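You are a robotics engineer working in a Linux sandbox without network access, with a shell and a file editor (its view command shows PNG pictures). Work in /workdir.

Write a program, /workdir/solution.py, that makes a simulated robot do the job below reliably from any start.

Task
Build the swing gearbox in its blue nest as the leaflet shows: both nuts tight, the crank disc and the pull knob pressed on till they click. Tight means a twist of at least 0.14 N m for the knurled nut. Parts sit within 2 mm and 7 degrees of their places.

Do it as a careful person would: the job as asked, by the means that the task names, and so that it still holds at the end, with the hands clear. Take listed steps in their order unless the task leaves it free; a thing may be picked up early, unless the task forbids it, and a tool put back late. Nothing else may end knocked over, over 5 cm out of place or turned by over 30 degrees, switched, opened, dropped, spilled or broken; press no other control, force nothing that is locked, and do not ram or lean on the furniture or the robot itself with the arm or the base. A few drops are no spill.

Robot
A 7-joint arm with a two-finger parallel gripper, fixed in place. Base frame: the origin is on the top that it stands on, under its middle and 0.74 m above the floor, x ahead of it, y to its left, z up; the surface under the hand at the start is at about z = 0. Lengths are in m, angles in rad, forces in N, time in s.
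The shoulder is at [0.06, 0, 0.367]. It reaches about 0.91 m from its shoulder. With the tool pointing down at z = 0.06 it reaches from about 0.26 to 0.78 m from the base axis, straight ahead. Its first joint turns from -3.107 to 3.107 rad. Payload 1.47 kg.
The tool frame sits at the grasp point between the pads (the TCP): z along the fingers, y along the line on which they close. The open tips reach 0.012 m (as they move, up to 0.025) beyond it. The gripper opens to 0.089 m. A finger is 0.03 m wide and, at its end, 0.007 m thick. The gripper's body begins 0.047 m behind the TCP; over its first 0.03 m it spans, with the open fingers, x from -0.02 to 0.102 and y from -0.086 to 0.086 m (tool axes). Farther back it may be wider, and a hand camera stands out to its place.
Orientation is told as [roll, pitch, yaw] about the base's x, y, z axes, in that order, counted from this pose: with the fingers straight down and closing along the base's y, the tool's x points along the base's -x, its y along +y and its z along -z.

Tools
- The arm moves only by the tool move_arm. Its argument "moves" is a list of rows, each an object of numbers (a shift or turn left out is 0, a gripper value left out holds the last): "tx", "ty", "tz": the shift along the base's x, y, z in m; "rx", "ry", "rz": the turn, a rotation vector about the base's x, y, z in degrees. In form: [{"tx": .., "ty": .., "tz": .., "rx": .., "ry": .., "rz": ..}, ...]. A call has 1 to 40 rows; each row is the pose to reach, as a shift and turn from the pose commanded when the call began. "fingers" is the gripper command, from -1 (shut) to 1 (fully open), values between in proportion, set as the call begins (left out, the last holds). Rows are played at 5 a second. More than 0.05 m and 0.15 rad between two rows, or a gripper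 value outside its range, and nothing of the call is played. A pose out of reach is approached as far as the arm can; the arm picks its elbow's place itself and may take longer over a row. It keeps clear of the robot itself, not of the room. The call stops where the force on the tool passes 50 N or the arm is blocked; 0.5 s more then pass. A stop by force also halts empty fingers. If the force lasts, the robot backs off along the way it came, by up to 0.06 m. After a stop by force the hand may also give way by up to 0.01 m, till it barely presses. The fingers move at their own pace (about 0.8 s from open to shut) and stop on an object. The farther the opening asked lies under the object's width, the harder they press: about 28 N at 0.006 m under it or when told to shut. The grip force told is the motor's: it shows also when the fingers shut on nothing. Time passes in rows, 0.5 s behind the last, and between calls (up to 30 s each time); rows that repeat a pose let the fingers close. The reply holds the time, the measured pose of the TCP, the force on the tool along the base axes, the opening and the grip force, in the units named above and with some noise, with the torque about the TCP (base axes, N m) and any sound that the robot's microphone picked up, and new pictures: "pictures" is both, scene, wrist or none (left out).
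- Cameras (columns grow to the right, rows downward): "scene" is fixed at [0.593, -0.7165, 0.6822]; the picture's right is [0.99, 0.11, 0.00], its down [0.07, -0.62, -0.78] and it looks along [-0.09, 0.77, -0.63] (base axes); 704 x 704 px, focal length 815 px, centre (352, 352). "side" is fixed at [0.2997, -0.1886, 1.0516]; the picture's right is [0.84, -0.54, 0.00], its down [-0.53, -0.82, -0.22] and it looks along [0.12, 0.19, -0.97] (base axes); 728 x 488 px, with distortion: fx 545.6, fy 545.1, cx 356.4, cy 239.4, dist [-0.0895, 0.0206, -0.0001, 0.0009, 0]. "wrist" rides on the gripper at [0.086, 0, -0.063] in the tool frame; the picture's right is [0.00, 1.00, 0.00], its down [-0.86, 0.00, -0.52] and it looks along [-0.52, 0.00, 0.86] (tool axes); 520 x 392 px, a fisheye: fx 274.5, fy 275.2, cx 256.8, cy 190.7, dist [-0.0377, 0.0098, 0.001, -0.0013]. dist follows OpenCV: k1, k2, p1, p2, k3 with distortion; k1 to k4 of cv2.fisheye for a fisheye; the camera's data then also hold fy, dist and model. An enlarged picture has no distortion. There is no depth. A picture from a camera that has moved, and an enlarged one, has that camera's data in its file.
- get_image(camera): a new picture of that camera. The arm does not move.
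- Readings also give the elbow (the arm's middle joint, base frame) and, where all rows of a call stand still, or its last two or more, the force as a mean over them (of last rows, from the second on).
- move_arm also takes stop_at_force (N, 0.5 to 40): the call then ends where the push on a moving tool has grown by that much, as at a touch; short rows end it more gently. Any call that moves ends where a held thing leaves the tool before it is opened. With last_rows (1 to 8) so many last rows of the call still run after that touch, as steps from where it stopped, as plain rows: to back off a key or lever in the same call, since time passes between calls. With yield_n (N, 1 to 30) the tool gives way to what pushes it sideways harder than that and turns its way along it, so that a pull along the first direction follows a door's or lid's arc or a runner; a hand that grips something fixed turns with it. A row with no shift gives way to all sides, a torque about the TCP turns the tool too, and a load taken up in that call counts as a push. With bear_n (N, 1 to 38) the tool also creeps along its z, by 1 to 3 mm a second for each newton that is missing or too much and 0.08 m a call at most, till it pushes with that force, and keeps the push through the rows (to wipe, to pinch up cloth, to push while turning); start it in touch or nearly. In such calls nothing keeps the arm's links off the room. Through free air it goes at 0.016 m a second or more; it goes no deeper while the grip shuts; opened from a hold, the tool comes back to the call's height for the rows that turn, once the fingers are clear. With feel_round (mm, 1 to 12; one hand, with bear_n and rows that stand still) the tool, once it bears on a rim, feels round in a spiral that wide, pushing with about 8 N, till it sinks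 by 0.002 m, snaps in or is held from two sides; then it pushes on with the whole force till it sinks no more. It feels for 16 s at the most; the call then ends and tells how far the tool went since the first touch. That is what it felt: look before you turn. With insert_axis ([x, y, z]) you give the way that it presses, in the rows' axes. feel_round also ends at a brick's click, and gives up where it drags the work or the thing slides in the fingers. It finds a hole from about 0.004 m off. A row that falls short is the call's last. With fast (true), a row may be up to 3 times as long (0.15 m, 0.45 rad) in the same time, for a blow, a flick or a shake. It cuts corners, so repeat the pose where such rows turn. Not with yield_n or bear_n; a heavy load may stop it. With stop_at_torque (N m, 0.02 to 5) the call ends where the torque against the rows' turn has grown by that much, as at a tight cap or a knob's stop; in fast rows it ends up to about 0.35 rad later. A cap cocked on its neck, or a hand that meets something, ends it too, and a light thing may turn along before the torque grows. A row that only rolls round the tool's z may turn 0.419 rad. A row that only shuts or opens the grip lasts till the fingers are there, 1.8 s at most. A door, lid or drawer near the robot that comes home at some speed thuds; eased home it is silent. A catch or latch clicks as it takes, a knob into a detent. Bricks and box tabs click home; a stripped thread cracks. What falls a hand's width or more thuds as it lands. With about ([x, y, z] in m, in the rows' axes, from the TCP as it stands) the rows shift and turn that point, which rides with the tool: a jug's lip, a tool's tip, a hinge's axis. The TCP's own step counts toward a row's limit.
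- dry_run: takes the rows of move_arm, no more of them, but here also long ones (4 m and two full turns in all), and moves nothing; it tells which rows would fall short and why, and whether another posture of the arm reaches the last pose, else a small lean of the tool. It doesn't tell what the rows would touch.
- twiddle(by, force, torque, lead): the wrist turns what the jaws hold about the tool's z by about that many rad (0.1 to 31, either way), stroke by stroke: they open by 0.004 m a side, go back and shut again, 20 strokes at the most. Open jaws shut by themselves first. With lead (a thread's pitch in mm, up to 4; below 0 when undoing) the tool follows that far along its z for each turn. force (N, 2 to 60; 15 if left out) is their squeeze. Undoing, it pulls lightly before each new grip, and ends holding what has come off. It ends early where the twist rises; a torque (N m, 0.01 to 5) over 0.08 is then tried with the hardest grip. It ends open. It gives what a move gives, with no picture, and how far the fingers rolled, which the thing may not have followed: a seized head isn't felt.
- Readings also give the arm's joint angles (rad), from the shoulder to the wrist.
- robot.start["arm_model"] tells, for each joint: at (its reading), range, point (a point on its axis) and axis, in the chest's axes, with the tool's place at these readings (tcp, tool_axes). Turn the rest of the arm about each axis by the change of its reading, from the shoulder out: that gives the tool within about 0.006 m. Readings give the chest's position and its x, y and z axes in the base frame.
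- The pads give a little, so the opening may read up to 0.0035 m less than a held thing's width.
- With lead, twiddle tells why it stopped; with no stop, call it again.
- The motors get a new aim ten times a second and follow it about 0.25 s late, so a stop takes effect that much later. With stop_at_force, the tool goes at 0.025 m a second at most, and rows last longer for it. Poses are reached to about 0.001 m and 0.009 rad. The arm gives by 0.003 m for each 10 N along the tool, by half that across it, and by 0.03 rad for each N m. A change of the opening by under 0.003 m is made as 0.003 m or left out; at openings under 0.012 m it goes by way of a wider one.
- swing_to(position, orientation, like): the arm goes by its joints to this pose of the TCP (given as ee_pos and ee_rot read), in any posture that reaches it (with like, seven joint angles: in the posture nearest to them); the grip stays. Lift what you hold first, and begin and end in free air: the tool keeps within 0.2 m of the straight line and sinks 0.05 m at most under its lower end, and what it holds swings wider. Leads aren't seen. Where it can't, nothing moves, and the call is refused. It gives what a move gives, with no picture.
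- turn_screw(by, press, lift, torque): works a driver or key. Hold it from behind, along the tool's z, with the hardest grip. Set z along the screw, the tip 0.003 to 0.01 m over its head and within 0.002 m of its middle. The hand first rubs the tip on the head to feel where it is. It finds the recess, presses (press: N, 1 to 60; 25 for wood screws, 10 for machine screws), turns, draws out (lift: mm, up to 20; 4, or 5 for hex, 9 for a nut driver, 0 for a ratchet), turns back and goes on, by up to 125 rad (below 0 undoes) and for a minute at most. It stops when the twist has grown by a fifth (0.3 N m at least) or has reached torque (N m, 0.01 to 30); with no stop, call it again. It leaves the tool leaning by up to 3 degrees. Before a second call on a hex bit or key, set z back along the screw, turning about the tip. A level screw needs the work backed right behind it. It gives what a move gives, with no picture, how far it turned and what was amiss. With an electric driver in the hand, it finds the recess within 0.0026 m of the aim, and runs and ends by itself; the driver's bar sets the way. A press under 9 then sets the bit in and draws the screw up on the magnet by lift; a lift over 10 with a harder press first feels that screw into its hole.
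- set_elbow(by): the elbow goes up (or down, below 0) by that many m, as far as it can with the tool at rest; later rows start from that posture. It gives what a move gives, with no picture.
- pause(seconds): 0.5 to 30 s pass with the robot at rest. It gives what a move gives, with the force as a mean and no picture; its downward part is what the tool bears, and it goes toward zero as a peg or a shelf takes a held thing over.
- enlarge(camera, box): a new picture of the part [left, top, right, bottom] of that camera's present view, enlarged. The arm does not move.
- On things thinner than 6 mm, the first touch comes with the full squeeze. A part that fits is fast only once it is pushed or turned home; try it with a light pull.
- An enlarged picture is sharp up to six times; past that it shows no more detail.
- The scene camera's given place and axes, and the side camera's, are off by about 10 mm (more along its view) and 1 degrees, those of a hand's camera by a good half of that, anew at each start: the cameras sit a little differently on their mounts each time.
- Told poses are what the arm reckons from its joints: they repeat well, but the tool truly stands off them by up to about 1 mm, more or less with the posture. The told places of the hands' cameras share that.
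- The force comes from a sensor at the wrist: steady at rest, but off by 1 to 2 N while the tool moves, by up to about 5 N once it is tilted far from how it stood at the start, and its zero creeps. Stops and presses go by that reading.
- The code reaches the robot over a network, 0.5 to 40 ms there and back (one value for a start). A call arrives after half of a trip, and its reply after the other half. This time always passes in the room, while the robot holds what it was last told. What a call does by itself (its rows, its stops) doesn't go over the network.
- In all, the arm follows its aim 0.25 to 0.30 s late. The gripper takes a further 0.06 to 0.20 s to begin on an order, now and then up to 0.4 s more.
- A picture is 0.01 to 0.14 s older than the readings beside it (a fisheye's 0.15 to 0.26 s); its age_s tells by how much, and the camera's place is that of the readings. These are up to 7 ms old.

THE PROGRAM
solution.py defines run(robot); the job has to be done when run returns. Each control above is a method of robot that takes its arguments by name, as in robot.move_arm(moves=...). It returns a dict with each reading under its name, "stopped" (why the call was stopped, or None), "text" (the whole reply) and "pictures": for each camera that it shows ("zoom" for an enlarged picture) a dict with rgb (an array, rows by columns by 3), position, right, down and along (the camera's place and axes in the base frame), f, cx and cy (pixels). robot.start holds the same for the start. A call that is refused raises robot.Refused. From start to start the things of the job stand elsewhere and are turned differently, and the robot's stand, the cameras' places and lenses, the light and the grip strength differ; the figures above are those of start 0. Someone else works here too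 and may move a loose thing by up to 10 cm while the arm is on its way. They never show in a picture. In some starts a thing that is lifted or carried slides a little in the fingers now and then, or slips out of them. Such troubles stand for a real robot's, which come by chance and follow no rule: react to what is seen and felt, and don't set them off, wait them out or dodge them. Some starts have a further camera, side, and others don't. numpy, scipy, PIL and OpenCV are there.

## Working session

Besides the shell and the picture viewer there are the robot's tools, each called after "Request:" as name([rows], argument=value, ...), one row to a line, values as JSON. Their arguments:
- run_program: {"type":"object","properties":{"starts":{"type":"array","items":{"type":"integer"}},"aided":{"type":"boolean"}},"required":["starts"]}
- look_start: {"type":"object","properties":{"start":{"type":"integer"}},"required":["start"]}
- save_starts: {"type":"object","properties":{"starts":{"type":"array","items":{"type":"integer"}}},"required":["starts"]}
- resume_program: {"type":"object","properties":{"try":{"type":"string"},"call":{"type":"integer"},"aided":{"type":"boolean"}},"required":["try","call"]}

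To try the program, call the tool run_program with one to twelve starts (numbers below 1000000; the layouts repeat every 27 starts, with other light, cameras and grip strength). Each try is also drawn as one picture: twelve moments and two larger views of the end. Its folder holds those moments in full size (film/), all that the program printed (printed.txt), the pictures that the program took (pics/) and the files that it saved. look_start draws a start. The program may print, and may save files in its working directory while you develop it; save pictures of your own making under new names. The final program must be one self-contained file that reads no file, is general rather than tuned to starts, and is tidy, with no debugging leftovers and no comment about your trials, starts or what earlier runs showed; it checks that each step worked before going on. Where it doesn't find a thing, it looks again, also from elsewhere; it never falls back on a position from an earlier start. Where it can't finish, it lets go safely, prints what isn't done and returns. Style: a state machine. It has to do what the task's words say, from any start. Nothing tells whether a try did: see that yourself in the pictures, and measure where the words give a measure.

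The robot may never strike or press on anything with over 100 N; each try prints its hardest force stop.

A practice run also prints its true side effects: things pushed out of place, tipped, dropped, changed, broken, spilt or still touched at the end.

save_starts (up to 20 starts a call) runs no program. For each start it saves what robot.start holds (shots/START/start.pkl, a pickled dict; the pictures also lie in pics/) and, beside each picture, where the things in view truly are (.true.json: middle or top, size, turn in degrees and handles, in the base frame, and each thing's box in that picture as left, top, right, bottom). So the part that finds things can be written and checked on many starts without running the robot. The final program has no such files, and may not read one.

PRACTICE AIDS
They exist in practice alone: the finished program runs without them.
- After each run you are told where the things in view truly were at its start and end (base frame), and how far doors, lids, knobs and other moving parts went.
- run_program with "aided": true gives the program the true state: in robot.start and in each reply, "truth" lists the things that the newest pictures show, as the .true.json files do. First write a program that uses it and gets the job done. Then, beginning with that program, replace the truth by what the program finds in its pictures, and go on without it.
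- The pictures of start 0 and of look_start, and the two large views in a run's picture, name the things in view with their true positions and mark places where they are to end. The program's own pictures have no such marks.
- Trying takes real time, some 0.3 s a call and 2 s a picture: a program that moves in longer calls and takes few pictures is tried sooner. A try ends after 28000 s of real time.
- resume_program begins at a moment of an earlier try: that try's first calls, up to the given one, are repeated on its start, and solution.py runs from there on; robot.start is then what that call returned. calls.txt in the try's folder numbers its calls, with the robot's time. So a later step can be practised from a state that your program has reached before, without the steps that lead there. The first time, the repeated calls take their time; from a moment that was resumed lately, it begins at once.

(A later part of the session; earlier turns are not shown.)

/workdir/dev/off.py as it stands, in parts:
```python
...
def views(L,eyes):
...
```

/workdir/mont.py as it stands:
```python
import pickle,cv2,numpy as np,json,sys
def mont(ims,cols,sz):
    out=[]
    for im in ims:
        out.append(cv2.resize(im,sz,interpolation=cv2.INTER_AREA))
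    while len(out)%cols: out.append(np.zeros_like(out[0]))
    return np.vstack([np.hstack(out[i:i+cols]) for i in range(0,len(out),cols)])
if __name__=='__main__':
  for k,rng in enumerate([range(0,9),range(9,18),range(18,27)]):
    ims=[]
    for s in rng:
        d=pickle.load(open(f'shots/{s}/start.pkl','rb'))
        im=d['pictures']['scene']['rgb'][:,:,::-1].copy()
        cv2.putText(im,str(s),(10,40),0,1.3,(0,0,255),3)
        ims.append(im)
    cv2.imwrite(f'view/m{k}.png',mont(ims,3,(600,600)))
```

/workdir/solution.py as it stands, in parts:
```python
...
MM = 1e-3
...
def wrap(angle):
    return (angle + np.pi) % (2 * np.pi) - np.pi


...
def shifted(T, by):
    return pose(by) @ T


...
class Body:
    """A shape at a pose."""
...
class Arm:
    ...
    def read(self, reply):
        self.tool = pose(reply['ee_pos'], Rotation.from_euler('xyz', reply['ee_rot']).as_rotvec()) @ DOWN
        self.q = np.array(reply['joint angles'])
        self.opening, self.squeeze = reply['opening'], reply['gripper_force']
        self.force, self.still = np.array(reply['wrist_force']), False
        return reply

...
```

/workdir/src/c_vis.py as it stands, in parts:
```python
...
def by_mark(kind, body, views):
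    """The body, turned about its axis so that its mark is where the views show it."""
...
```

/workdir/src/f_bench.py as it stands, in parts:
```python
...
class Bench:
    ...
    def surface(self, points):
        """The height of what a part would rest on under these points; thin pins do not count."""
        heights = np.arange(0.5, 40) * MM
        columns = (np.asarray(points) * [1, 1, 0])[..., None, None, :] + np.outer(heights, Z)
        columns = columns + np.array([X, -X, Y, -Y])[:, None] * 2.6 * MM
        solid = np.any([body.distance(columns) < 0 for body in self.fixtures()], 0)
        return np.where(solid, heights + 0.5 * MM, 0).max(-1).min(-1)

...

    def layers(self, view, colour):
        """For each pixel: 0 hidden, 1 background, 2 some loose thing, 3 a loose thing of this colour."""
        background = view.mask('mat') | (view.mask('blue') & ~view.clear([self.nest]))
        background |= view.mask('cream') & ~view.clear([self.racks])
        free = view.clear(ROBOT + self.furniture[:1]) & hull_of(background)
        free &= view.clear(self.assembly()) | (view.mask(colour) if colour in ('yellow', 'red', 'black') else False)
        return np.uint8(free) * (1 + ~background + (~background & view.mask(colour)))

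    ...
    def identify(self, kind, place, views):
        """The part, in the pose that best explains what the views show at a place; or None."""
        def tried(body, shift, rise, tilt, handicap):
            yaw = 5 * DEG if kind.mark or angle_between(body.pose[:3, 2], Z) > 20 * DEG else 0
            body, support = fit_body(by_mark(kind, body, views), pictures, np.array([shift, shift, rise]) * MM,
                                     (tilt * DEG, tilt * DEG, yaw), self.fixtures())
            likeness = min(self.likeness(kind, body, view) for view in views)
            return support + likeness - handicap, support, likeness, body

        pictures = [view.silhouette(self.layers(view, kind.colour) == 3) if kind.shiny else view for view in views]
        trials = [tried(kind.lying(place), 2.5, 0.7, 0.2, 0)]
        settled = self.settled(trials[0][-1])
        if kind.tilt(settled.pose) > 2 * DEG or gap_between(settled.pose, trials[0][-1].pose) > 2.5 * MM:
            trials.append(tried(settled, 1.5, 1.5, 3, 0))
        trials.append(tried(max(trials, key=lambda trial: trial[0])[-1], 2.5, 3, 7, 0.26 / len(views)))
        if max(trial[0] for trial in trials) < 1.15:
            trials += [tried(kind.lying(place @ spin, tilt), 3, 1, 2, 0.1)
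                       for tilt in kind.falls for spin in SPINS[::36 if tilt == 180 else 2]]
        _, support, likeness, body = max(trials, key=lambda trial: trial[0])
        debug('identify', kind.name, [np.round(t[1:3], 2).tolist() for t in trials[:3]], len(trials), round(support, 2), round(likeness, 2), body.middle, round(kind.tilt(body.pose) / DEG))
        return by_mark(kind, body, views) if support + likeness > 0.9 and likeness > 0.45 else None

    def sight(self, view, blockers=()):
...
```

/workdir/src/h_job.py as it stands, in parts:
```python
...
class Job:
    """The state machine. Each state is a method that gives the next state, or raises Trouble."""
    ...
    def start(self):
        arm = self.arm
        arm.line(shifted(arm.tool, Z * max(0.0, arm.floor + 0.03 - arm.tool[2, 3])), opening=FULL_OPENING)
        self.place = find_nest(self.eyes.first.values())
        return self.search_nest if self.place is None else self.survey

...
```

```bash
cd /workdir && cat src/h_job.py; cat dev/off.py dev/cache.py dev/t_plan.py
```

```text
# ---------------------------------------------------------------- the job

class Job:
    """The state machine. Each state is a method that gives the next state, or raises Trouble."""

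    PATIENCE = 10                               # so many troubles are borne in one step

    def __init__(self, robot):
        self.robot = robot
        self.arm = Arm(robot)
        self.eyes = Eyes(robot, self.arm)
        self.bench = self.planner = None
        self.steps = list(STEPS)                # what is still to be done
        self.troubles = 0
        self.overview = []                      # the first wide views of the bench
        self.leads, self.dismissed = [], []     # places to look at for the part, and those that were in vain
        self.emptied = []                       # places that parts have been taken from
        self.lookouts = []                      # points to take wide views of when the leads run out
        self.place, self.views = None, []       # where the part was last seen, and the views of it
        self.part = self.grip = self.way = self.goal = None
        self.fastened = False

    @property
    def step(self):
        return self.steps[0]

    @property
    def kind(self):
        return self.step.kind

    def run(self):
        state = self.start
        while state and self.troubles < self.PATIENCE + 3:
            debug('STATE', state.__name__)
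            try:
                state = state()
            except (Trouble, self.robot.Refused) as trouble:
                print(f'{state.__name__}: {trouble}')
                self.troubles += 1
                state = self.recover if self.troubles < self.PATIENCE else self.give_up
        if self.steps:
            print('Not done:', ', '.join(step.kind.name for step in self.steps))
        else:
            print('The gearbox is built.')

    # -- getting to know the bench

    def start(self):
        arm = self.arm
        arm.line(shifted(arm.tool, Z * max(0.0, arm.floor + 0.03 - arm.tool[2, 3])), opening=FULL_OPENING)
        self.place = find_nest(self.eyes.first.values())
        return self.search_nest if self.place is None else self.survey

    def search_nest(self):
        """Looks for the nest from high up, each time from elsewhere."""
        bearing = (0, 55, -55)[self.troubles % 3] * DEG
        self.eyes.go_and_see(apply(flat(SHOULDER[0], 0, 0, bearing), 0.45 * X), 0.42, (10, 20))
        self.place = find_nest([self.eyes.picture(camera) for camera in self.eyes.first])
        if self.place is None:
            raise Trouble('the nest was not seen')
        return self.survey

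    def survey(self):
        """Measures the nest and its plate, the leaflet behind them, and how the hand's camera sits."""
        arm, eyes, nest = self.arm, self.eyes, self.place
        wide, close = [], []
        for side in sorted((nest[:3, 1], -nest[:3, 1]), key=lambda side: side @ arm.tool[:3, 0]):
            eyes.go_and_see(nest[:3, 3], 0.39, (10, 20), side)
            wide.append(eyes.picture())
            nest = find_nest(wide[-1:])
            if nest is None:
                raise Trouble('the nest was not where it had seemed to be')
            close.append(eyes.close_up(nest[:3, 3], 0.115))
        eyes.trim_by_fingers([eyes.lens, *wide])
        eyes.retrim(eyes.trim, close)
        nest = fit_body(Body(NEST, nest), close, (3 * MM, 3 * MM, MM), (0, 0, 2 * DEG))[0].pose
        self.fence_off(wide, nest)

        eyes.go_and_see(apply(nest, PLATE_TOP * MM * Z), 0.18, (30,))
        close.append(eyes.close_up(apply(nest, PLATE_TOP * MM * Z), 0.1))
        eyes.trim_by_fingers([eyes.lens, *wide, close[-1]])
        eyes.retrim(eyes.trim, close)
        nest = eyes.trim_by_nest(close, [fit_body(Body(NEST, nest), [view], np.array([4, 4, 3]) * MM,
                                                  np.array([0.6, 0.6, 2]) * DEG)[0].pose for view in close])
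        eyes.retrim(eyes.trim, wide)
        plate, support = max((fit_body(Body(PLATE, nest @ spin), close, np.array([0.7, 0.7, 0.2]) * MM,
                                       (0, 0, 0.6 * DEG), [Body(NEST, nest)]) for spin in SPINS[::18]),
                             key=lambda result: result[1])
        if support < 0.42:
            raise Trouble('the plate was not seen in the nest')
        nest = min(nest @ SPINS[::18], key=lambda T: twist_between(T, plate.pose))
        debug('survey', round(support, 2), nest[:3, 3], yaw_of(nest) / DEG, apply(inverse(nest), plate.pose[:3, 3]) / MM, eyes.trim[:3, 3] / MM)
        self.fence_off(wide, nest)
        self.bench = Bench(nest, plate.pose, arm.furniture)
        self.planner, self.overview = Planner(arm, self.bench), wide
        for view in wide:
            self.bench.note(view)
        return self.begin_step

    def fence_off(self, views, nest):
        """Finds the leaflet, on either long side of the nest; from then on the hand may go low."""
        for spin in SPINS[::18]:
            leaflet = find_leaflet(views, nest @ spin)
            if leaflet is not None:
                self.arm.furniture = [Body(LEAFLET.shape, leaflet @ LEAFLET.pose), Body(LEAFLET_BACK, leaflet)]
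                self.arm.work, self.arm.floor = [Body(WORKSPACE, nest)], Arm.CLUTTER
                return
        raise Trouble('the leaflet was not seen')

    # -- finding a part

    def begin_step(self):
        if not self.steps:
            return self.finish
        debug('STEP', self.kind.name)
        self.troubles, self.fastened = 0, False
        leads = [lead for lead in self.bench.leads(self.kind, self.overview)
                 if all(gap_between(lead, place) > 0.015 for place in self.emptied)]
        return self.seek(leads[:1], (leads + [self.bench.plate])[0][:3, 3])

    def seek(self, leads, near):
        """Sets out the search: these leads, then wide views of a point, of the nest and of all round it."""
        nest = self.bench.nest.pose
        ring = [apply(nest, (x, y, 0)) for x, y in [(0.3, 0.05), (0.3, -0.2), (0, -0.25), (-0.3, -0.2), (-0.3, 0.05)]]
        self.leads, self.dismissed = leads, []
        self.lookouts = [(near * [1, 1, 0], None), (nest[:3, 3], nest[:3, 1]), (nest[:3, 3], -nest[:3, 1]),
                         *[(point, None) for point in ring]]
        return self.find

    def look_round(self):
        """Takes the next wide view, for new leads."""
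        if not self.lookouts:
            self.troubles += 3
            raise Trouble(f'the {self.kind.name} was not found')
        point, facing = self.lookouts.pop(0)
        if self.eyes.try_to_see(point, 0.33, (10, 20), facing):
            view = self.eyes.picture()
            self.bench.note(view)
            self.leads = [lead for lead in self.bench.leads(self.kind, [view])
                          if all(gap_between(lead, place) > 0.012 for place in self.dismissed)][:2]
        return self.find

    def find(self):
        """Looks closely at the next lead."""
        if not self.leads:
            return self.look_round
        kind, lead = self.kind, self.leads.pop(0)
        self.dismissed.append(lead)
        centre = apply(lead, kind.face * MM * Z)
        if not self.eyes.try_to_see(centre, 0.19, (5, 12)):
            return self.find
        self.views = [self.eyes.close_up(centre, 0.055 + 0.6 * kind.shape.radius)]
        for self.place in self.bench.leads(kind, self.views, 0.3)[:2]:
            self.part = self.bench.identify(kind, self.place, self.views)
            if self.part is not None:
                self.bench.note(self.views[0], self.part)
                return self.approach
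        return self.find

    # -- taking it

    def approach(self):
        """Brings the open hand near the part, and measures the part again from there."""
        arm, kind = self.arm, self.kind
        for self.grip, self.way in self.planner.pickings(self.step, self.part)[:6]:
            arm.open_to(self.grip.width + Planner.SLACK)
            if arm.travel(self.way.before, self.way.q):
                break
        else:
            raise Trouble(f'there is no way to take the {kind.name}')
        debug('grip', self.grip.width, round(self.grip.pitch / DEG), round(self.grip.cost, 2), round(self.way.cost, 2), self.way.q)
        self.views.append(self.eyes.close_up(self.part.middle, kind.shape.radius + 0.015))
        self.part = self.bench.identify(kind, self.place, self.views)
        if self.part is None:
            raise Trouble(f'the {kind.name} is no longer where it was')
        self.goal = min(self.part.pose @ kind.symmetry @ self.grip.tool, key=lambda T: twist_between(T, self.way.goal))
        as_planned = gap_between(self.goal, self.way.goal) < 3.5 * MM and twist_between(self.goal, self.way.goal) < 6 * DEG
        return self.grasp if as_planned or len(self.views) > 3 else self.approach

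    def grasp(self):
        """Goes down round the part, pinches it and lifts it."""
        arm, width = self.arm, self.grip.width
        goal = shifted(self.goal, Z * max(0.0, 0.7 * MM - room([self.goal], width, [], 0.0)[0]))
        arm.settle(shifted(goal, self.way.before[:3, 3] - self.way.goal[:3, 3]))
        if not arm.feel_to(goal, 1.5 * MM):
            arm.settle(goal)
        elif gap_between(arm.tool, goal) > 2 * MM:
            raise Trouble(f'the fingers met something beside the {self.kind.name}')
        arm.stay(1, opening=0.0)
        if not -4 * MM < arm.opening - width < 2 * MM:
            raise Trouble(f'the fingers did not close on the {self.kind.name}')
        held = inverse(arm.tool) @ self.part.pose
        arm.load = Body(self.kind.shape, shifted(held, -Y * apply(held, self.grip.middle)[1]))
        self.emptied.append(self.place)
        arm.rise()
        return self.carry

    def carry(self):
        """Brings the part over its seat, or goes on to put it down for a better grip."""
        self.check_hold()
        self.way = self.arm.take(self.seatings())
        return self.set_down if self.way is None else self.aim

    def check_hold(self):
        if self.arm.dropped():
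            raise Trouble(f'the {self.kind.name} slipped out of the fingers')

    def seatings(self):
        ways = self.planner.seatings(self.step, inverse(self.arm.load.pose), self.grip.width)
        for way in ways:
            way.cost += self.kind.misturn(way.index)
        return [way for way in ways if np.isfinite(way.cost)]

    def measure_load(self):
        """Measures how the part lies in the fingers; gives it where it now is."""
        arm = self.arm
        self.check_hold()
        expected = Body(arm.load.shape, arm.tool @ arm.load.pose)
        view = self.eyes.close_up(expected.middle, expected.shape.radius + 0.01)
        self.check_hold()
        expected = Body(arm.load.shape, arm.tool @ arm.load.pose)
        trials = [(*fit_body(expected, [view], np.array(shift) * MM, np.array(turn) * DEG, axes=arm.tool[:3, :3]), handicap)
                  for shift, turn, handicap in [((0.6, 0.3, 0.8), (0.6, 0.8, 2), 0), ((2, 0.3, 4), (0.6, 7, 2), 0.1)]]
        held, support, _ = max(trials, key=lambda trial: trial[1] - trial[2])
        debug('held', [(round(t[1], 2), np.round(apply(inverse(arm.tool), t[0].middle) / MM - arm.load.middle / MM, 1), np.round(arm.tool[:3, :3].T @ turn_between(expected.pose, t[0].pose) / DEG, 1)) for t in trials])
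        arm.load = Body(held.shape, inverse(arm.tool) @ held.pose)
        return held

    def set_down(self):
        """Puts the part down on a free spot, to take it anew."""
        self.troubles += 1
        self.put_down()
        if self.troubles >= self.PATIENCE:
            return self.give_up
        return self.seek([self.place], self.place[:3, 3])

    def put_down(self):
        arm = self.arm
        self.measure_load()
        way = arm.take(self.planner.set_downs(self.kind, arm.load, self.grip.width))
        if way is None:
            raise Trouble(f'there is no free spot for the {self.kind.name}')
        self.check_hold()
        arm.feel_to(shifted(way.goal, 6 * MM * Z), 0.0)
        arm.feel_to(shifted(way.goal, -4 * MM * Z), 6 * MM, 2 * MM)
        self.place = flat(*apply(arm.tool, arm.load.middle)[:2])
        self.let_go(-arm.tool[:3, 2])

    def let_go(self, direction=Z):
        self.arm.load = None
        self.arm.open_to(self.arm.opening + 8 * MM)
        self.arm.rise(direction)

    # -- seating it

    def sight(self, blocker):
        centre = apply(self.bench.plate, 0.025 * Z)
        view = self.eyes.close_up(centre, 0.085)
        return view, *self.bench.sight(view, [blocker])

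    def aim(self):
        """Measures the held part and its seat with the one camera, and lines them up."""
        arm, step = self.arm, self.step
        held = self.measure_load()
        ways = [way for way in self.seatings() if twist_between(way.goal, arm.tool) < 22 * DEG
                and abs(way.q[4] - arm.q[4]) < 1]
        if not ways:
            return self.set_down
        self.way = min(ways, key=lambda way: way.cost + 0.05 * twist_between(way.goal, arm.tool) / DEG)
        _, plate, _ = self.sight(held)
        self.goal = (shifted(plate @ step.seat, step.landing * MM * Z) @ self.kind.symmetry[self.way.index]
                     @ inverse(arm.load.pose))
        arm.settle(arm.cleared([self.goal], Z, arm.opening, arm.load)[0])
        return self.insert

    def insert(self):
        """Lowers the part till it bears; if that is too early, it feels round for the way in."""
        arm, step, goal = self.arm, self.step, self.goal
        self.check_hold()
        arm.clicked = False
        entry = shifted(goal, (step.entry - step.landing + 2.5) * MM * Z)
        if not arm.feel_to(entry, 0.0):
            arm.settle(entry)
            arm.feel_to(shifted(goal, -3.5 * MM * Z), 5 * MM, 2 * MM)
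        self.check_hold()
        debug('height', round((arm.tool[2, 3] - goal[2, 3]) / MM, 1), np.round((arm.tool[:2, 3] - goal[:2, 3]) / MM, 1))
        if arm.tool[2, 3] - goal[2, 3] > 1.7 * MM:
            arm.stay(3, bear_n=8, feel_round=3, insert_axis=[0, 0, -1])
            self.check_hold()
            debug('height', round((arm.tool[2, 3] - goal[2, 3]) / MM, 1), np.round((arm.tool[:2, 3] - goal[:2, 3]) / MM, 1))
        if arm.tool[2, 3] - goal[2, 3] > 1.7 * MM:
            raise Trouble(f'the {self.kind.name} did not go into its place')
        if step.fastening == 'screw':
            return self.tighten
        self.let_go()
        return self.check

    def tighten(self):
        """Runs the nut down its stud till the twist has risen."""
        arm, upright = self.arm, self.arm.tool
        arm.load = None
        for _ in range(6):
            reply = arm.read(self.robot.twiddle(by=20, force=15, torque=0.19, lead=0.8))
            self.fastened = 'torque' in str(reply['stopped'])
            if self.fastened:
                break
            roll = Rotation.from_matrix((inverse(upright) @ arm.tool)[:3, :3]).as_rotvec()[2]
            arm.settle(shifted(upright @ flat(0, 0, 0, roll), Z * (arm.tool[2, 3] - upright[2, 3])))
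        arm.rise()
        return self.check

    def press(self):
        """Presses the cap on from above, ever harder till it clicks. The fingers straddle a crank pin."""
        arm, kind = self.arm, self.kind
        opening, spins = (11 * MM, SPINS[::18]) if kind.mark else (0.0, SPINS)
        height = self.kind.shape.pieces[self.kind.shape.pieces[:, 4] > 5 * MM, 7].max()
        arm.open_to(opening)
        arm.line(shifted(arm.tool, 0.02 * Z))
        ways = self.planner.pressings(self.part, height, opening, spins)
        for way in ways:
            way.before = shifted(way.goal, 0.015 * Z)
        way = arm.take(ways)
        if way is None:
            raise Trouble(f'there is no way to press on the {kind.name}')
        arm.feel_to(shifted(way.goal, -4 * MM * Z), 6 * MM, 2 * MM)
        for force in (12, 24, 38, 38):
            if not arm.clicked:
                arm.stay(10, bear_n=force, insert_axis=[0, 0, -1])
        self.fastened = arm.clicked
        arm.line(shifted(way.goal, 0.035 * Z))
        if not self.fastened:
            self.troubles += 3
        return self.check

    def check(self):
        """Looks whether the part sits in its place."""
        step, kind, bench = self.step, self.kind, self.bench
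        view, plate, _ = self.sight(Body(kind.shape, bench.plate @ step.seat))
        seat = plate @ step.seat
        self.part, support = fit_body(by_mark(kind, Body(kind.shape, seat), [view]), [view], np.array([0.4, 0.4, 2]) * MM,
                                      np.array([1.5, 1.5, 1.5]) * DEG, bench.assembly(plate))
        off = self.part.pose[:3, 3] - seat[:3, 3]
        tilt = angle_between(self.part.pose[:3, 2], seat[:3, 2])
        debug('check', round(support, 2), np.round(off / MM, 1), round(tilt / DEG, 1), self.fastened)
        if support < 0.22 or np.linalg.norm(off[:2]) > 1.6 * MM or tilt > 5 * DEG or off[2] > (1.5 + step.landing) * MM:
            raise Trouble(f'the {kind.name} does not sit in its place')
        if step.fastening == 'press' and not (self.fastened or self.arm.clicked):
            return self.press if self.troubles < self.PATIENCE else self.give_up
        if step.fastening == 'screw' and not self.fastened:
            raise Trouble('the nut is not tight')
        bench.built.append(Body(kind.shape, step.seat))
        self.arm.work.append(bench.assembly()[-1])
        self.steps.pop(0)
        return self.begin_step

    # -- ending, well or badly

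    def recover(self):
        """Gets the hand into free air, and goes on with what it holds or looks for the part again."""
        arm = self.arm
        if self.bench is None:
            return self.search_nest
        if not self.steps:
            return None
        if arm.load is not None and not arm.dropped():
            arm.rise()
            return self.carry if self.troubles % 3 else self.set_down
        near = apply(arm.tool, fingertip(arm.opening) * Z)
        self.let_go()
        return self.seek([], near)

    def give_up(self):
        """Puts down whatever is held and takes the hand away."""
        if self.arm.load is not None and not self.arm.dropped():
            self.arm.rise()
            self.put_down()
        return self.finish

    def finish(self):
        self.let_go()
        self.arm.line(shifted(self.arm.tool, 0.06 * Z))
        self.arm.open_to(FULL_OPENING)


def run(robot):
    Job(robot).run()
import pickle,time,glob,sys,json
sys.path.insert(0,'/workdir')
for f in sorted(glob.glob('/workdir/src/[a-z]_*.py')): exec(compile(open(f).read(),f,'exec'))
from mont import mont
np.set_printoptions(precision=2,suppress=True,linewidth=170)
def load(run): return pickle.load(open(glob.glob(f'/workdir/runs/{run}*')[0]+'/log.pkl','rb'))
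def draw(view,bodies,blockers=(),k=2,txt=None,im=None,col=(255,0,255)):
    if im is None: im=cv2.resize(view.rgb[:,:,::-1],None,fx=k,fy=k,interpolation=cv2.INTER_CUBIC)
    for b in bodies:
        T=inverse(view.eye)@b.pose
        e=Edges(view,b,list(bodies)+list(blockers),[T,T])
        for p in e.pixels: cv2.circle(im,tuple(np.int32((p+0.5)*k*16-8)),int(k*10),col,-1,cv2.LINE_AA,4)
    if txt: cv2.putText(im,txt,(5,14*k),0,0.45*k,(0,0,255),2)
    return im
def tool_of(r): return pose(r[0])@frame(*r[1].T,(0,0,0))
class Refused(Exception): pass
class Replay:
    """gives logged replies in order"""
    Refused=Refused
    def __init__(s,L,i=0): s.L=L; s.i=i; s.start=L[0][2]
    def __getattr__(s,name):
        def call(**kw):
            s.i+=1
            if s.i>=len(s.L): raise StopIteration
            n,k,r=s.L[s.i]
            assert n==name,(s.i,n,name)
            if 'refused' in r: raise Refused(r['refused'])
            return r
        return call
def runs(pre): return sorted(glob.glob(f'/workdir/runs/{pre}*/'),key=lambda p:(p.split('_start')[0],int(p.split('_start')[1][:-1])))
def loadp(p): return pickle.load(open(p+'log.pkl','rb'))
def pics(L): return [(i,n,next(iter(r['pictures'].values()))) for i,(n,k,r) in enumerate(L) if n in('get_image','enlarge') and 'pictures' in r]
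def views(L,eyes):
    V=[]
    for i,(n,k,r) in enumerate(L):
        if 'ee_pos' in r: eyes.arm.read(r)
        if n in('get_image','enlarge') and 'pictures' in r:
            cam=k['camera']; c=next(iter(r['pictures'].values()))
            v=eyes.on_hand(View(c,eyes.lens.mat)) if cam=='wrist' else View(c,eyes.first[cam].mat)
            v.i=i; v.tag=k.get('tag'); v.truth=r.get('truth'); V.append(v)
    return V
def calibrated(p):
    """job after an offline survey, and all its views"""
    L=loadp(p); j=Job(Replay(L)); eyes=j.eyes
    V=views(L,eyes); wide=[V[0],V[2]]; close=[V[1],V[3],V[4]]
    eyes.trim_by_fingers([eyes.lens,*wide,V[4]]); eyes.retrim(eyes.trim,close); N=[]
    for v in close:
        g=find_nest([v]) if v is not V[4] else N[-1]
        if N and g[:3,0]@N[0][:3,0]<0: g=g@flat(0,0,0,np.pi)
        N.append(fit_body(Body(NEST,g),[v],(4*MM,4*MM,3*MM),(0.6*DEG,0.6*DEG,2*DEG))[0].pose)
    nest=eyes.trim_by_nest(close,N); eyes.retrim(eyes.trim,[v for v in V if hasattr(v,'tool')]+[eyes.lens])
    j.plate=max([fit_body(Body(PLATE,nest@flat(0,0,0,a)),close,(0.7*MM,0.7*MM,0.2*MM),(0,0,0.6*DEG),[Body(NEST,nest)]) for a in(0,np.pi)],key=lambda r:r[1])[0]
    if j.plate.pose[:3,0]@nest[:3,0]<0: nest=nest@flat(0,0,0,np.pi)
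    j.nest=Body(NEST,nest); j.fence_off(wide,nest); j.overview=wide
    return j,V
def debug(*a): pass
from dev.off import *
import os
KN={'steel worm':WORM_KIND,'crank gear':CRANK_KIND,'idler gear':IDLER_KIND,'worm gear':WHITE_KIND,'gearbox cover':COVER_KIND,'knurled nut':NUT_KIND,'pull knob':KNOB_KIND,'crank disc':DISC_KIND}
def setup(p):
    """job with bench, and views; calibration is cached"""
    f=p+'cal.pkl'
    if not os.path.exists(f):
        j,V=calibrated(p); pickle.dump((j.eyes.trim,j.nest.pose,j.plate.pose,j.arm.furniture[1].pose),open(f,'wb'))
    trim,nest,plate,leaf=pickle.load(open(f,'rb'))
    L=loadp(p); j=Job(Replay(L)); j.eyes.retrim(trim,[j.eyes.lens]); V=views(L,j.eyes)
    j.arm.furniture=[Body(LEAFLET.shape,leaf@LEAFLET.pose),Body(LEAFLET_BACK,leaf)]; j.arm.work,j.arm.floor=[Body(WORKSPACE,nest)],Arm.CLUTTER
    j.bench=Bench(nest,plate,j.arm.furniture); j.overview=[V[0],V[2]]; j.L=L
    return j,V
from dev.cache import *
for p in runs('011')[int(sys.argv[1])::2]:
    j,V=setup(p); b=j.bench; pl=Planner(j.arm,b); print(p[-8:-1])
    for v in j.overview: b.note(v)
    P=list(zip(V[5::2],V[6::2]))
    for st in STEPS:
        k=st.kind; A,B=next(x for x in P if KN[x[0].tag[0]['name']] is k); P=[x for x in P if x[0] is not A]
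        part=b.identify(k,b.leads(k,[A],0.3)[0] if k is not NUT_KIND else min(b.leads(k,[A],0.3),key=lambda P:np.linalg.norm(P[:2,3]-A.tag[0]['centre'][:2])),[A]); b.note(A,part); t0=time.time()
        F=pl.pickings(st,part); dt=time.time()-t0
        if not F: print('  ',k.name,'NO WAY',dt)
        else:
            g,w=F[0]; S=pl.seatings(st,g.tool,g.width); s=S[0] if S else None
            if w.cost>2.2 or dt>3 or not s: print(f"   {k.name[:12]:12s} w{g.width/MM:.0f} p{g.pitch/DEG:.0f} gc{g.cost:.1f} cost{w.cost:.1f} lean{np.arccos(-w.goal[2,2])/DEG:.0f} q5 {w.q[4]:.1f} | seats {len(S)}",s and f"c{s.cost:.1f} lean{np.arccos(min(1,-s.goal[2,2]))/DEG:.0f} q5 {s.q[4]:.1f} yaw {wrap(yaw_of(s.goal)-yaw_of(b.plate))/DEG:.0f}",f"{dt:.1f}s")
        b.built.append(Body(k.shape,st.seat)); j.arm.work.append(b.assembly()[-1])
```

View /workdir/start0/pics/000_scene.png

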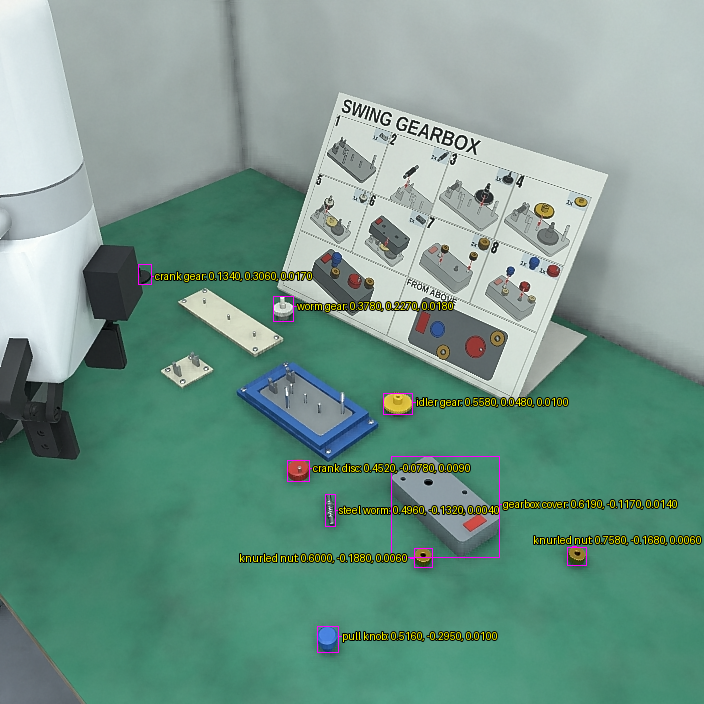

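```bash
cd /workdir && python - <<'E'
import re
p='src/f_bench.py'; s=open(p).read()
s=s.replace('''    def layers(self, view, colour):''','''    def rested(self, body, view):
        """The body, moved along the line of sight till it just touches what is under it."""
        points, sight = body.points[::3], body.middle - view.eye[:3, 3]
        lack = np.max(self.surface(points) - points[:, 2])
        return Body(body.shape, shifted(body.pose, sight / sight[2] * lack)) if abs(lack) < 8 * MM else body

    def layers(self, view, colour):''')
s=s.replace('''        return by_mark(kind, body, views) if support + likeness > 0.9 and likeness > 0.45 else None
''','''        if support + likeness < 0.9 or likeness < 0.45:
            return None
        return by_mark(kind, body if len(views) > 1 else self.rested(body, views[0]), views)
''')
open(p,'w').write(s)
E
cat > build.sh <<'E'
#!/bin/sh
cd /workdir
if [ -n "$1" ]; then cat src/[a-z]_*.py dev/wrap.py dev/$1.py > solution.py
else cat src/[a-z]_*.py | grep -v '^ *debug(' > solution.py; fi
python -c "import ast;ast.parse(open('solution.py').read())" && wc -l solution.py
E
cat > dev/wrap.py <<'E'


import pickle, time, traceback
np.set_printoptions(precision=3, suppress=True, linewidth=250)
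LOG = open('debug.txt', 'w')
def debug(*a):
    print(*a, file=LOG, flush=True)
class Spy:
    def __init__(s, robot):
        s.r = robot; s.start = robot.start; s.Refused = robot.Refused; s.log = [('start', {}, dict(robot.start))]; s.t0 = time.time(); s.truth = robot.start.get('truth', [])
    def __getattr__(s, name):
        f = getattr(s.r, name)
        def call(**kw):
            try: r = f(**kw)
            except s.Refused as e:
                debug('  REFUSED', name, e); s.log.append((name, kw, {'refused': str(e)})); raise
            s.log.append((name, kw, dict(r)))
            if 'truth' in r and r.get('pictures'): s.truth = r['truth']
            if 'ee_pos' in r:
                k = {a: (round(b, 3) if isinstance(b, float) else b) for a, b in kw.items() if a not in ('moves', 'position', 'orientation', 'like')}
                x = {a: r[a] for a in ('heard', 'mean force', 'fingers rolled', 'strokes') if a in r and name != 'pause'}
                q = ' dq %.2f' % np.abs(np.array(kw['like']) - r['joint angles']).max() if 'like' in kw else ''
                if name != 'pause' or 'heard' in r: debug(f"  #{len(s.log)-1} {name[:5]}{len(kw.get('moves', [])) or ''} {k or ''} t{r['clock']} w{time.time()-s.t0:.0f} c{time.process_time():.0f} p{r['ee_pos']} r{np.round(r['ee_rot'], 2)} F{r['wrist_force']} o{r['opening']} g{r['gripper_force']} {x or ''}", (r['stopped'] or '')[:110], q)
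            else: debug(f"  #{len(s.log)-1} {name}")
            return r
        return call
    def save(s): pickle.dump(s.log, open('log.pkl', 'wb'))
E
cat > dev/r3.py <<'E'
def run(robot):
    spy = Spy(robot)
    job = None
    try:
        job = Job(spy)
        job.run()
    except Exception:
        traceback.print_exc(); debug(traceback.format_exc())
    spy.save()
    if job and job.bench: pickle.dump((job.eyes.trim, job.bench.nest.pose, job.bench.plate, job.arm.furniture[1].pose), open('cal.pkl', 'wb'))
    print('calls', len(spy.log), 'clock', [r['clock'] for _, _, r in spy.log if 'clock' in r][-1], 'wall', round(time.time() - spy.t0), 'cpu', round(time.process_time()))
E
sed -i "s/                print(f'{state.__name__}: {trouble}')/                print(f'{state.__name__}: {trouble}')\n                debug('TROUBLE', trouble)/" src/h_job.py
./build.sh r3; cat dev/layouts.py | head -30
```

```text
1743 solution.py
import json,numpy as np,glob,pickle
from dev.base import rz
LAY={}
for s in range(40):
    T=LAY.setdefault(s%27,{})
    for c in ['scene','side','wrist']:
        try: j=json.load(open(f'/workdir/shots/{s}/pics/000_{c}.true.json'))
        except: continue
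        for t in j['things']:
            n=t['name']
            if n=='knurled nut':
                if n in T and np.linalg.norm(np.array(T[n]['centre'])-t['centre'])>0.01: n='knurled nut2'
            T.setdefault(n,t)
if __name__=='__main__':
  for s,T in LAY.items():
    o=f'{s:2d} '
    if 'gearbox leaflet' in T:
        l=T['gearbox leaflet']; R=rz(np.radians(l['yaw'])); c=np.array(l['centre'])
        for n,t in sorted(T.items()):
            d=R.T@(np.array(t['centre'])-c)*1e3
            if n=='gearbox plate': o=o[:3]+f"PL({d[0]:.0f},{d[1]:.0f},{t['yaw']-l['yaw']:.0f}) "+o[3:]
            elif n!='gearbox leaflet' and abs(d[0])<330 and d[1]>-190: o+=f"{n}({d[0]:.0f},{d[1]:.0f}) "
        o+=' robot '+str(np.round((R.T@(np.array([0.06,0,0])-c))[:2]*1e3))
    print(o)
```

Request:
run_program(starts=[0,3,1], aided=true)

```text
start 0: the program ran to its end; ended at 691 s after 373 calls; force stops 0; side effects: none; picture: runs/012_start0/film.png
truly, at the start (base frame, m): crank gear middle [0.134, 0.306, 0.017], turned 113.0 degrees; idler gear middle [0.558, 0.048, 0.01], turned -163.0 degrees; worm gear middle [0.378, 0.227, 0.018], turned -152.0 degrees; steel worm middle [0.496, -0.132, 0.004], turned 13.0 degrees; gearbox cover middle [0.619, -0.117, 0.014], turned 134.0 degrees; knurled nut middle [0.6, -0.188, 0.006], turned 2.0 degrees; knurled nut middle [0.758, -0.168, 0.006], turned 60.0 degrees; crank disc middle [0.452, -0.078, 0.009], turned -66.0 degrees; pull knob middle [0.516, -0.295, 0.01], turned -53.0 degrees
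truly, at the end (base frame, m): crank gear middle [0.458, 0.018, 0.033], turned -24.0 degrees; idler gear middle [0.437, 0.035, 0.028], turned -143.0 degrees; worm gear middle [0.418, 0.051, 0.038], turned 155.0 degrees; steel worm middle [0.402, 0.062, 0.036], turned -39.0 degrees; gearbox cover middle [0.438, 0.035, 0.032], turned -39.0 degrees; knurled nut middle [0.418, 0.023, 0.05], turned 33.0 degrees; knurled nut middle [0.487, 0.02, 0.046], turned 119.0 degrees; crank disc middle [0.452, -0.078, 0.009], turned -66.0 degrees; pull knob middle [0.419, 0.05, 0.058], turned -18.0 degrees; gearbox plate middle [0.438, 0.035, 0.032], turned -39.0 degrees; gearbox leaflet middle [0.584, 0.261, 0.133], turned -34.0 degrees
approach: the knurled nut is no longer where it was
check: the pull knob does not sit in its place
look_round: the pull knob was not found
look_round: the pull knob was not found
look_round: the pull knob was not found
Not done: pull knob, crank disc
calls 374 clock 690.6 wall 1617 cpu 32

start 3: the program ran to its end; ended at 734 s after 399 calls; force stops 0; side effects: none; picture: runs/012_start3/film.png
truly, at the start (base frame, m): crank gear middle [0.356, 0.399, 0.017], turned -80.0 degrees; idler gear middle [0.27, 0.407, 0.01], turned 132.0 degrees; worm gear middle [0.183, 0.457, 0.018], turned -171.0 degrees; steel worm middle [0.105, 0.392, 0.006], turned -159.0 degrees; gearbox cover middle [0.607, 0.417, 0.014], turned -23.0 degrees; knurled nut middle [0.509, 0.285, 0.006], turned -176.0 degrees; knurled nut middle [0.301, 0.22, 0.006], turned -22.0 degrees; crank disc middle [0.513, 0.208, 0.009], turned 137.0 degrees; pull knob middle [0.468, 0.274, 0.01], turned -165.0 degrees; gearbox plate middle [0.336,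 0.302, 0.028], turned 0.0 degrees; gearbox leaflet middle [0.351, 0.589, 0.133], turned 0.0 degrees
truly, at the end (base frame, m): crank gear middle [0.357, 0.302, 0.033], turned -99.0 degrees; idler gear middle [0.33, 0.301, 0.028], turned 93.0 degrees; worm gear middle [0.305, 0.301, 0.038], turned 131.0 degrees; steel worm middle [0.285, 0.301, 0.036], turned 1.0 degrees; gearbox cover middle [0.33, 0.302, 0.032], turned 0.0 degrees; knurled nut middle [0.378, 0.321, 0.046], turned -162.0 degrees; knurled nut middle [0.323, 0.28, 0.05], turned -12.0 degrees; crank disc middle [0.513, 0.208, 0.009], turned 137.0 degrees; pull knob middle [0.306, 0.301, 0.058], turned -164.0 degrees; gearbox plate middle [0.33, 0.302, 0.032], turned 0.0 degrees; gearbox leaflet middle [0.351, 0.589, 0.133], turned 0.0 degrees
approach: the steel worm is no longer where it was
check: the nest was not seen well
look_round: the pull knob was not found
look_round: the pull knob was not found
look_round: the pull knob was not found
Not done: pull knob, crank disc
calls 400 clock 733.6 wall 1656 cpu 30

start 1: the program ran to its end; ended at 711 s after 370 calls; force stops 0; side effects: none; picture: runs/012_start1/film.png
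truly, at the start (base frame, m): crank gear middle [0.006, 0.28, 0.017], turned -156.0 degrees; idler gear middle [0.212, 0.413, 0.01], turned -90.0 degrees; worm gear middle [0.338, 0.385, 0.018], turned 177.0 degrees; steel worm middle [0.105, 0.277, 0.004], turned -55.0 degrees; gearbox cover middle [0.543, 0.289, 0.014], turned -12.0 degrees; knurled nut middle [0.512, 0.212, 0.006], turned -75.0 degrees; knurled nut middle [0.4, 0.349, 0.006], turned 173.0 degrees; crank disc middle [0.665, 0.364, 0.009], turned 142.0 degrees; pull knob middle [0.603, 0.093, 0.01], turned -132.0 degrees; gearbox plate middle [0.356, 0.257, 0.028], turned -7.0 degrees
truly, at the end (base frame, m): crank gear middle [0.374, 0.255, 0.033], turned 110.0 degrees; idler gear middle [0.348, 0.258, 0.028], turned -154.0 degrees; worm gear middle [0.323, 0.261, 0.038], turned 142.0 degrees; steel worm middle [0.304, 0.263, 0.036], turned 173.0 degrees; gearbox cover middle [0.348, 0.258, 0.032], turned -7.0 degrees; knurled nut middle [0.399, 0.271, 0.046], turned -162.0 degrees; knurled nut middle [0.338, 0.238, 0.05], turned 180.0 degrees; crank disc middle [0.665, 0.364, 0.009], turned 142.0 degrees; pull knob middle [0.324, 0.261, 0.058], turned -134.0 degrees; gearbox plate middle [0.349, 0.258, 0.032], turned -7.0 degrees; gearbox leaflet middle [0.388, 0.534, 0.133], turned -7.0 degrees
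check: the nest was not seen well
look_round: the pull knob was not found
look_round: the pull knob was not found
look_round: the pull knob was not found
Not done: pull knob, crank disc
calls 371 clock 711.3 wall 1855 cpu 29
```

View /workdir/runs/012_start3/film.png

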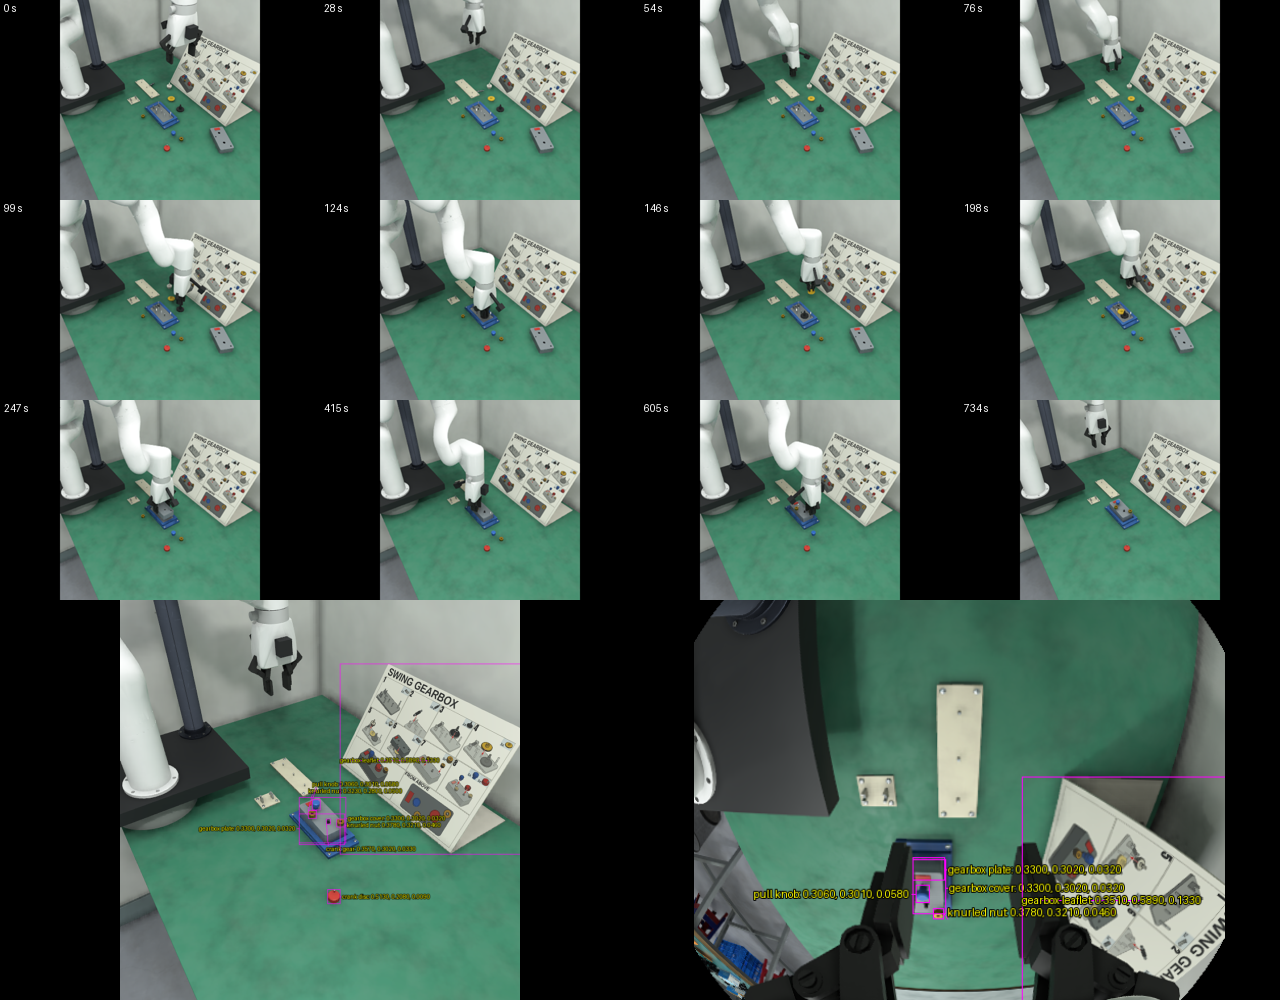

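```bash
cd /workdir; grep -v '^  #' runs/012_start3/debug.txt | grep -v '^STATE' | cut -c1-220 | head -90
```

```text
survey 0.6 [0.335 0.302 0.   ] 0.10273428833596093 [-0.2   -0.246 -0.129] [-5.407 -1.642  3.192]
STEP steel worm
identify steel worm [[0.72, 0.89], [0.81, 0.91], [0.83, 0.9]] 3 0.81 0.91 [0.105 0.393 0.006] 13
grip 0.008400000000000001 90 2.92 18.64 [ 1.542  0.442 -0.04   2.274 -0.105  0.633  2.783]
identify steel worm [[0.38, -0.0], [0.43, -0.0], [0.46, 0.0]] 3 0.43 -0.0 [0.106 0.393 0.007] 13
TROUBLE the steel worm is no longer where it was
identify steel worm [[0.76, 0.87], [0.76, 0.86]] 2 0.76 0.87 [0.182 0.399 0.005] 0
grip 0.008400000000000001 90 2.7 17.2 [1.275 0.391 0.    2.432 0.    0.318 0.042]
identify steel worm [[0.68, 0.85], [0.68, 0.85]] 2 0.68 0.85 [0.182 0.399 0.005] 0
held [(np.float64(0.63), array([-0.1, -0.5,  0.3]), array([-0. ,  0.2,  0.4])), (np.float64(0.58), array([-0.5, -0.1,  0.7]), array([-0. ,  0.1,  1.6]))]
identify steel worm [[0.84, 0.83], [0.89, 0.84]] 2 0.84 0.83 [0.034 0.441 0.003] 0
grip 0.042 0 0.14 0.37 [1.629 0.447 0.    2.339 0.    0.355 1.803]
identify steel worm [[0.83, 0.77], [0.83, 0.77]] 2 0.83 0.77 [0.034 0.441 0.004] 0
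held [(np.float64(0.85), array([-0.1,  0. , -0.5]), array([ 0.2, -0. , -0.5])), (np.float64(0.85), array([ 0.3, -0. , -0.8]), array([ 0.2, -0.2, -0.5]))]
sight 0.72 [-0.07 -0.05 -0.21  0.   -0.03 -0.03  0.04  0.35  0.07]
height 1.2 [0.  0.1]
sight 0.72 [-0.09 -0.21 -0.02  0.01 -0.   -0.01  0.25  0.05 -0.05]
check 0.71 [ 0.2  0.1 -2. ] 0.6 False
STEP black crank gear
identify black crank gear [[0.58, 0.58], [0.59, 0.57]] 2 0.58 0.58 [0.356 0.399 0.017] 0
grip 0.0119 0 0.43 0.65 [0.932 0.553 0.001 2.126 0.002 0.461 0.406]
identify black crank gear [[0.63, 0.57], [0.63, 0.57]] 2 0.63 0.57 [0.356 0.399 0.017] 0
held [(np.float64(0.71), array([-0.1,  0.3, -0.3]), array([-0.1, -0.7, -0. ])), (np.float64(0.71), array([ 0. ,  0.3, -0.5]), array([-0.1, -1. , -0. ]))]
sight 0.71 [ 0.19 -0.42  0.05  0.01 -0.07 -0.09  0.05 -0.17  0.  ]
height 13.5 [0.4 0.5]
height -0.5 [ 0.2 -0.8]
sight 0.68 [-0.05 -0.21 -0.21  0.04 -0.14 -0.04  0.28 -0.36 -0.03]
check 0.61 [-0.9 -0.4 -1.4] 0.2 False
STEP yellow idler gear
identify yellow idler gear [[0.75, 1.0], [0.75, 1.0]] 2 0.75 1.0 [0.27  0.407 0.008] 0
grip 0.012 0 0.98 1.18 [ 1.12   0.469 -0.     2.284 -0.     0.387  1.467]
identify yellow idler gear [[0.73, 0.99], [0.73, 0.99]] 2 0.73 0.99 [0.27  0.407 0.009] 0
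held [(np.float64(0.67), array([-0.2, -0.3, -0.1]), array([ 2.1, -0. ,  0. ])), (np.float64(0.67), array([-0.2, -0.3, -0.1]), array([ 2.1, -0.1,  0. ]))]
sight 0.58 [ 0.05 -0.05  0.03  0.06  0.15  0.02 -0.16 -0.03 -0.11]
height 13.1 [0.7 0.4]
height -0.8 [-1.   1.1]
sight 0.61 [ 0.2  -0.23 -0.11  0.05  0.07 -0.   -0.69  0.84  0.03]
check 0.65 [-0.3  0.3 -1.3] 0.4 False
STEP white gear
identify white gear [[0.56, 0.99], [0.55, 1.0]] 2 0.56 0.99 [0.183 0.458 0.018] 0
grip 0.009000000000000001 3 1.46 2.48 [1.246 0.506 0.044 2.211 0.075 0.432 1.39 ]
identify white gear [[0.6, 0.94], [0.6, 0.94]] 2 0.6 0.94 [0.183 0.457 0.018] 0
held [(np.float64(0.62), array([ 0. , -0.1, -0.3]), array([ 0.3, -1. ,  0. ])), (np.float64(0.62), array([ 0.2, -0.1, -0.5]), array([ 0.2, -1.3,  0.1]))]
sight 0.61 [-0.06 -0.03 -0.37 -0.01 -0.01 -0.03  0.01 -0.08  0.08]
height 14.7 [0.5 0.1]
height 0.4 [ 1.2 -0. ]
sight 0.66 [-0.02 -0.02 -0.12  0.15  0.04 -0.05  0.36 -0.08  0.13]
check 0.61 [ 0.1  0.  -0.6] 1.3 False
STEP cover
identify cover [[0.92, 0.98], [0.92, 0.98]] 2 0.92 0.98 [0.607 0.418 0.013] 0
grip 0.058 0 0.14 0.33 [0.653 1.128 0.    1.057 0.    0.957 1.057]
identify cover [[0.89, 0.98], [0.89, 0.98]] 2 0.89 0.98 [0.607 0.417 0.013] 0
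held [(np.float64(0.82), array([-0.2, -0. , -0.2]), array([-0.2, -0.1, -0.1])), (np.float64(0.82), array([-0.2, -0. , -0.2]), array([-0.2, -0.1, -0.1]))]
sight 0.75 [ 0.09 -0.21 -0.02 -0.02  0.04 -0.01  0.16  0.07  0.08]
height 0.1 [-0.2 -0.3]
sight 0.68 [ 0.15 -0.05 -0.07  0.02 -0.07 -0.05  0.02 -0.1  -0.14]
check 0.81 [-0.   0.1  0.2] 0.1 False
STEP knurled nut
identify knurled nut [[0.77, 0.93], [0.8, 0.94]] 2 0.77 0.93 [0.3   0.221 0.006] 0
grip 0.0167 0 0.43 0.47 [0.741 0.223 0.002 2.748 0.003 0.171 0.389]
identify knurled nut [[0.76, 0.9], [0.77, 0.9]] 2 0.76 0.9 [0.301 0.22  0.006] 0
held [(np.float64(0.72), array([-0.4,  0. ,  0.3]), array([ 0. , -0.1,  0. ])), (np.float64(0.72), array([-0.5,  0. ,  0.4]), array([ 0.1, -0.1,  0. ]))]
sight 0.7 [-0.06 -0.17 -0.07 -0.06 -0.23 -0.06  0.19 -0.19  0.05]
height 0.1 [-0.5  0.2]
sight 0.64 [-0.06 -0.1   0.12  0.02 -0.02 -0.05 -0.45 -0.16  0.3 ]
check 0.89 [ 0.1  0.1 -0.1] 1.9 True
STEP knurled nut
identify knurled nut [[0.8, 0.96], [0.84, 0.96]] 2 0.8 0.96 [0.509 0.285 0.006] 0
grip 0.0167 0 0.43 0.48 [0.566 0.632 0.001 1.975 0.001 0.537 0.389]
identify knurled nut [[0.78, 0.93], [0.82, 0.94]] 2 0.78 0.93 [0.509 0.285 0.006] 0
held [(np.float64(0.76), array([-0.6, -0.1,  0.7]), array([ 0.9, -0.6,  0. ])), (np.float64(0.76), array([-0.8, -0.1,  0.9]), array([ 0.9, -0.8,  0.1]))]
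sight 0.62 [ 0.09 -0.65 -0.66  0.07  0.18 -0.05 -0.57 -0.3   0.14]
height 0.7 [ 0.6 -0.2]
sight 0.69 [ 0.57 -0.34  0.13 -0.43  0.26  0.12  0.37  0.04 -0.1 ]
check 0.91 [-0.2  0.   0.3] 0.5 True
STEP pull knob
identify pull knob [[0.91, 1.0], [0.91, 1.0]] 2 0.91 1.0 [0.468 0.275 0.01 ] 0
grip 0.019 0 0.0 0.05 [0.592 0.543 0.001 2.146 0.001 0.453 1.637]
identify pull knob [[0.87, 1.0], [0.87, 1.0]] 2 0.87 1.0 [0.468 0.275 0.01 ] 0
held [(np.float64(0.89), array([-0.5,  0.2, -0. ]), array([-0.1,  0.1, -0.1])), (np.float64(0.89), array([-0.5,  0.2, -0. ]), array([-0.1,  0. , -0.1]))]
sight 0.69 [-0.03  0.09  0.    0.04  0.08  0.12  0.15  0.26  0.01]
height 0.4 [-0.2  0.7]
sight 0.68 [ 0.24 -0.12 -0.11 -0.18  0.07  0.13  0.04 -0.2   0.12]
check 0.84 [-0.2  0.7  1. ] 0.5 False
sight 0.23 [ 0.31 -0.02  0.12 -0.05  0.08  0.07  0.06 -0.67 -0.56]
TROUBLE the nest was not seen well
TROUBLE the pull knob was not found
TROUBLE the pull knob was not found
TROUBLE the pull knob was not found
```

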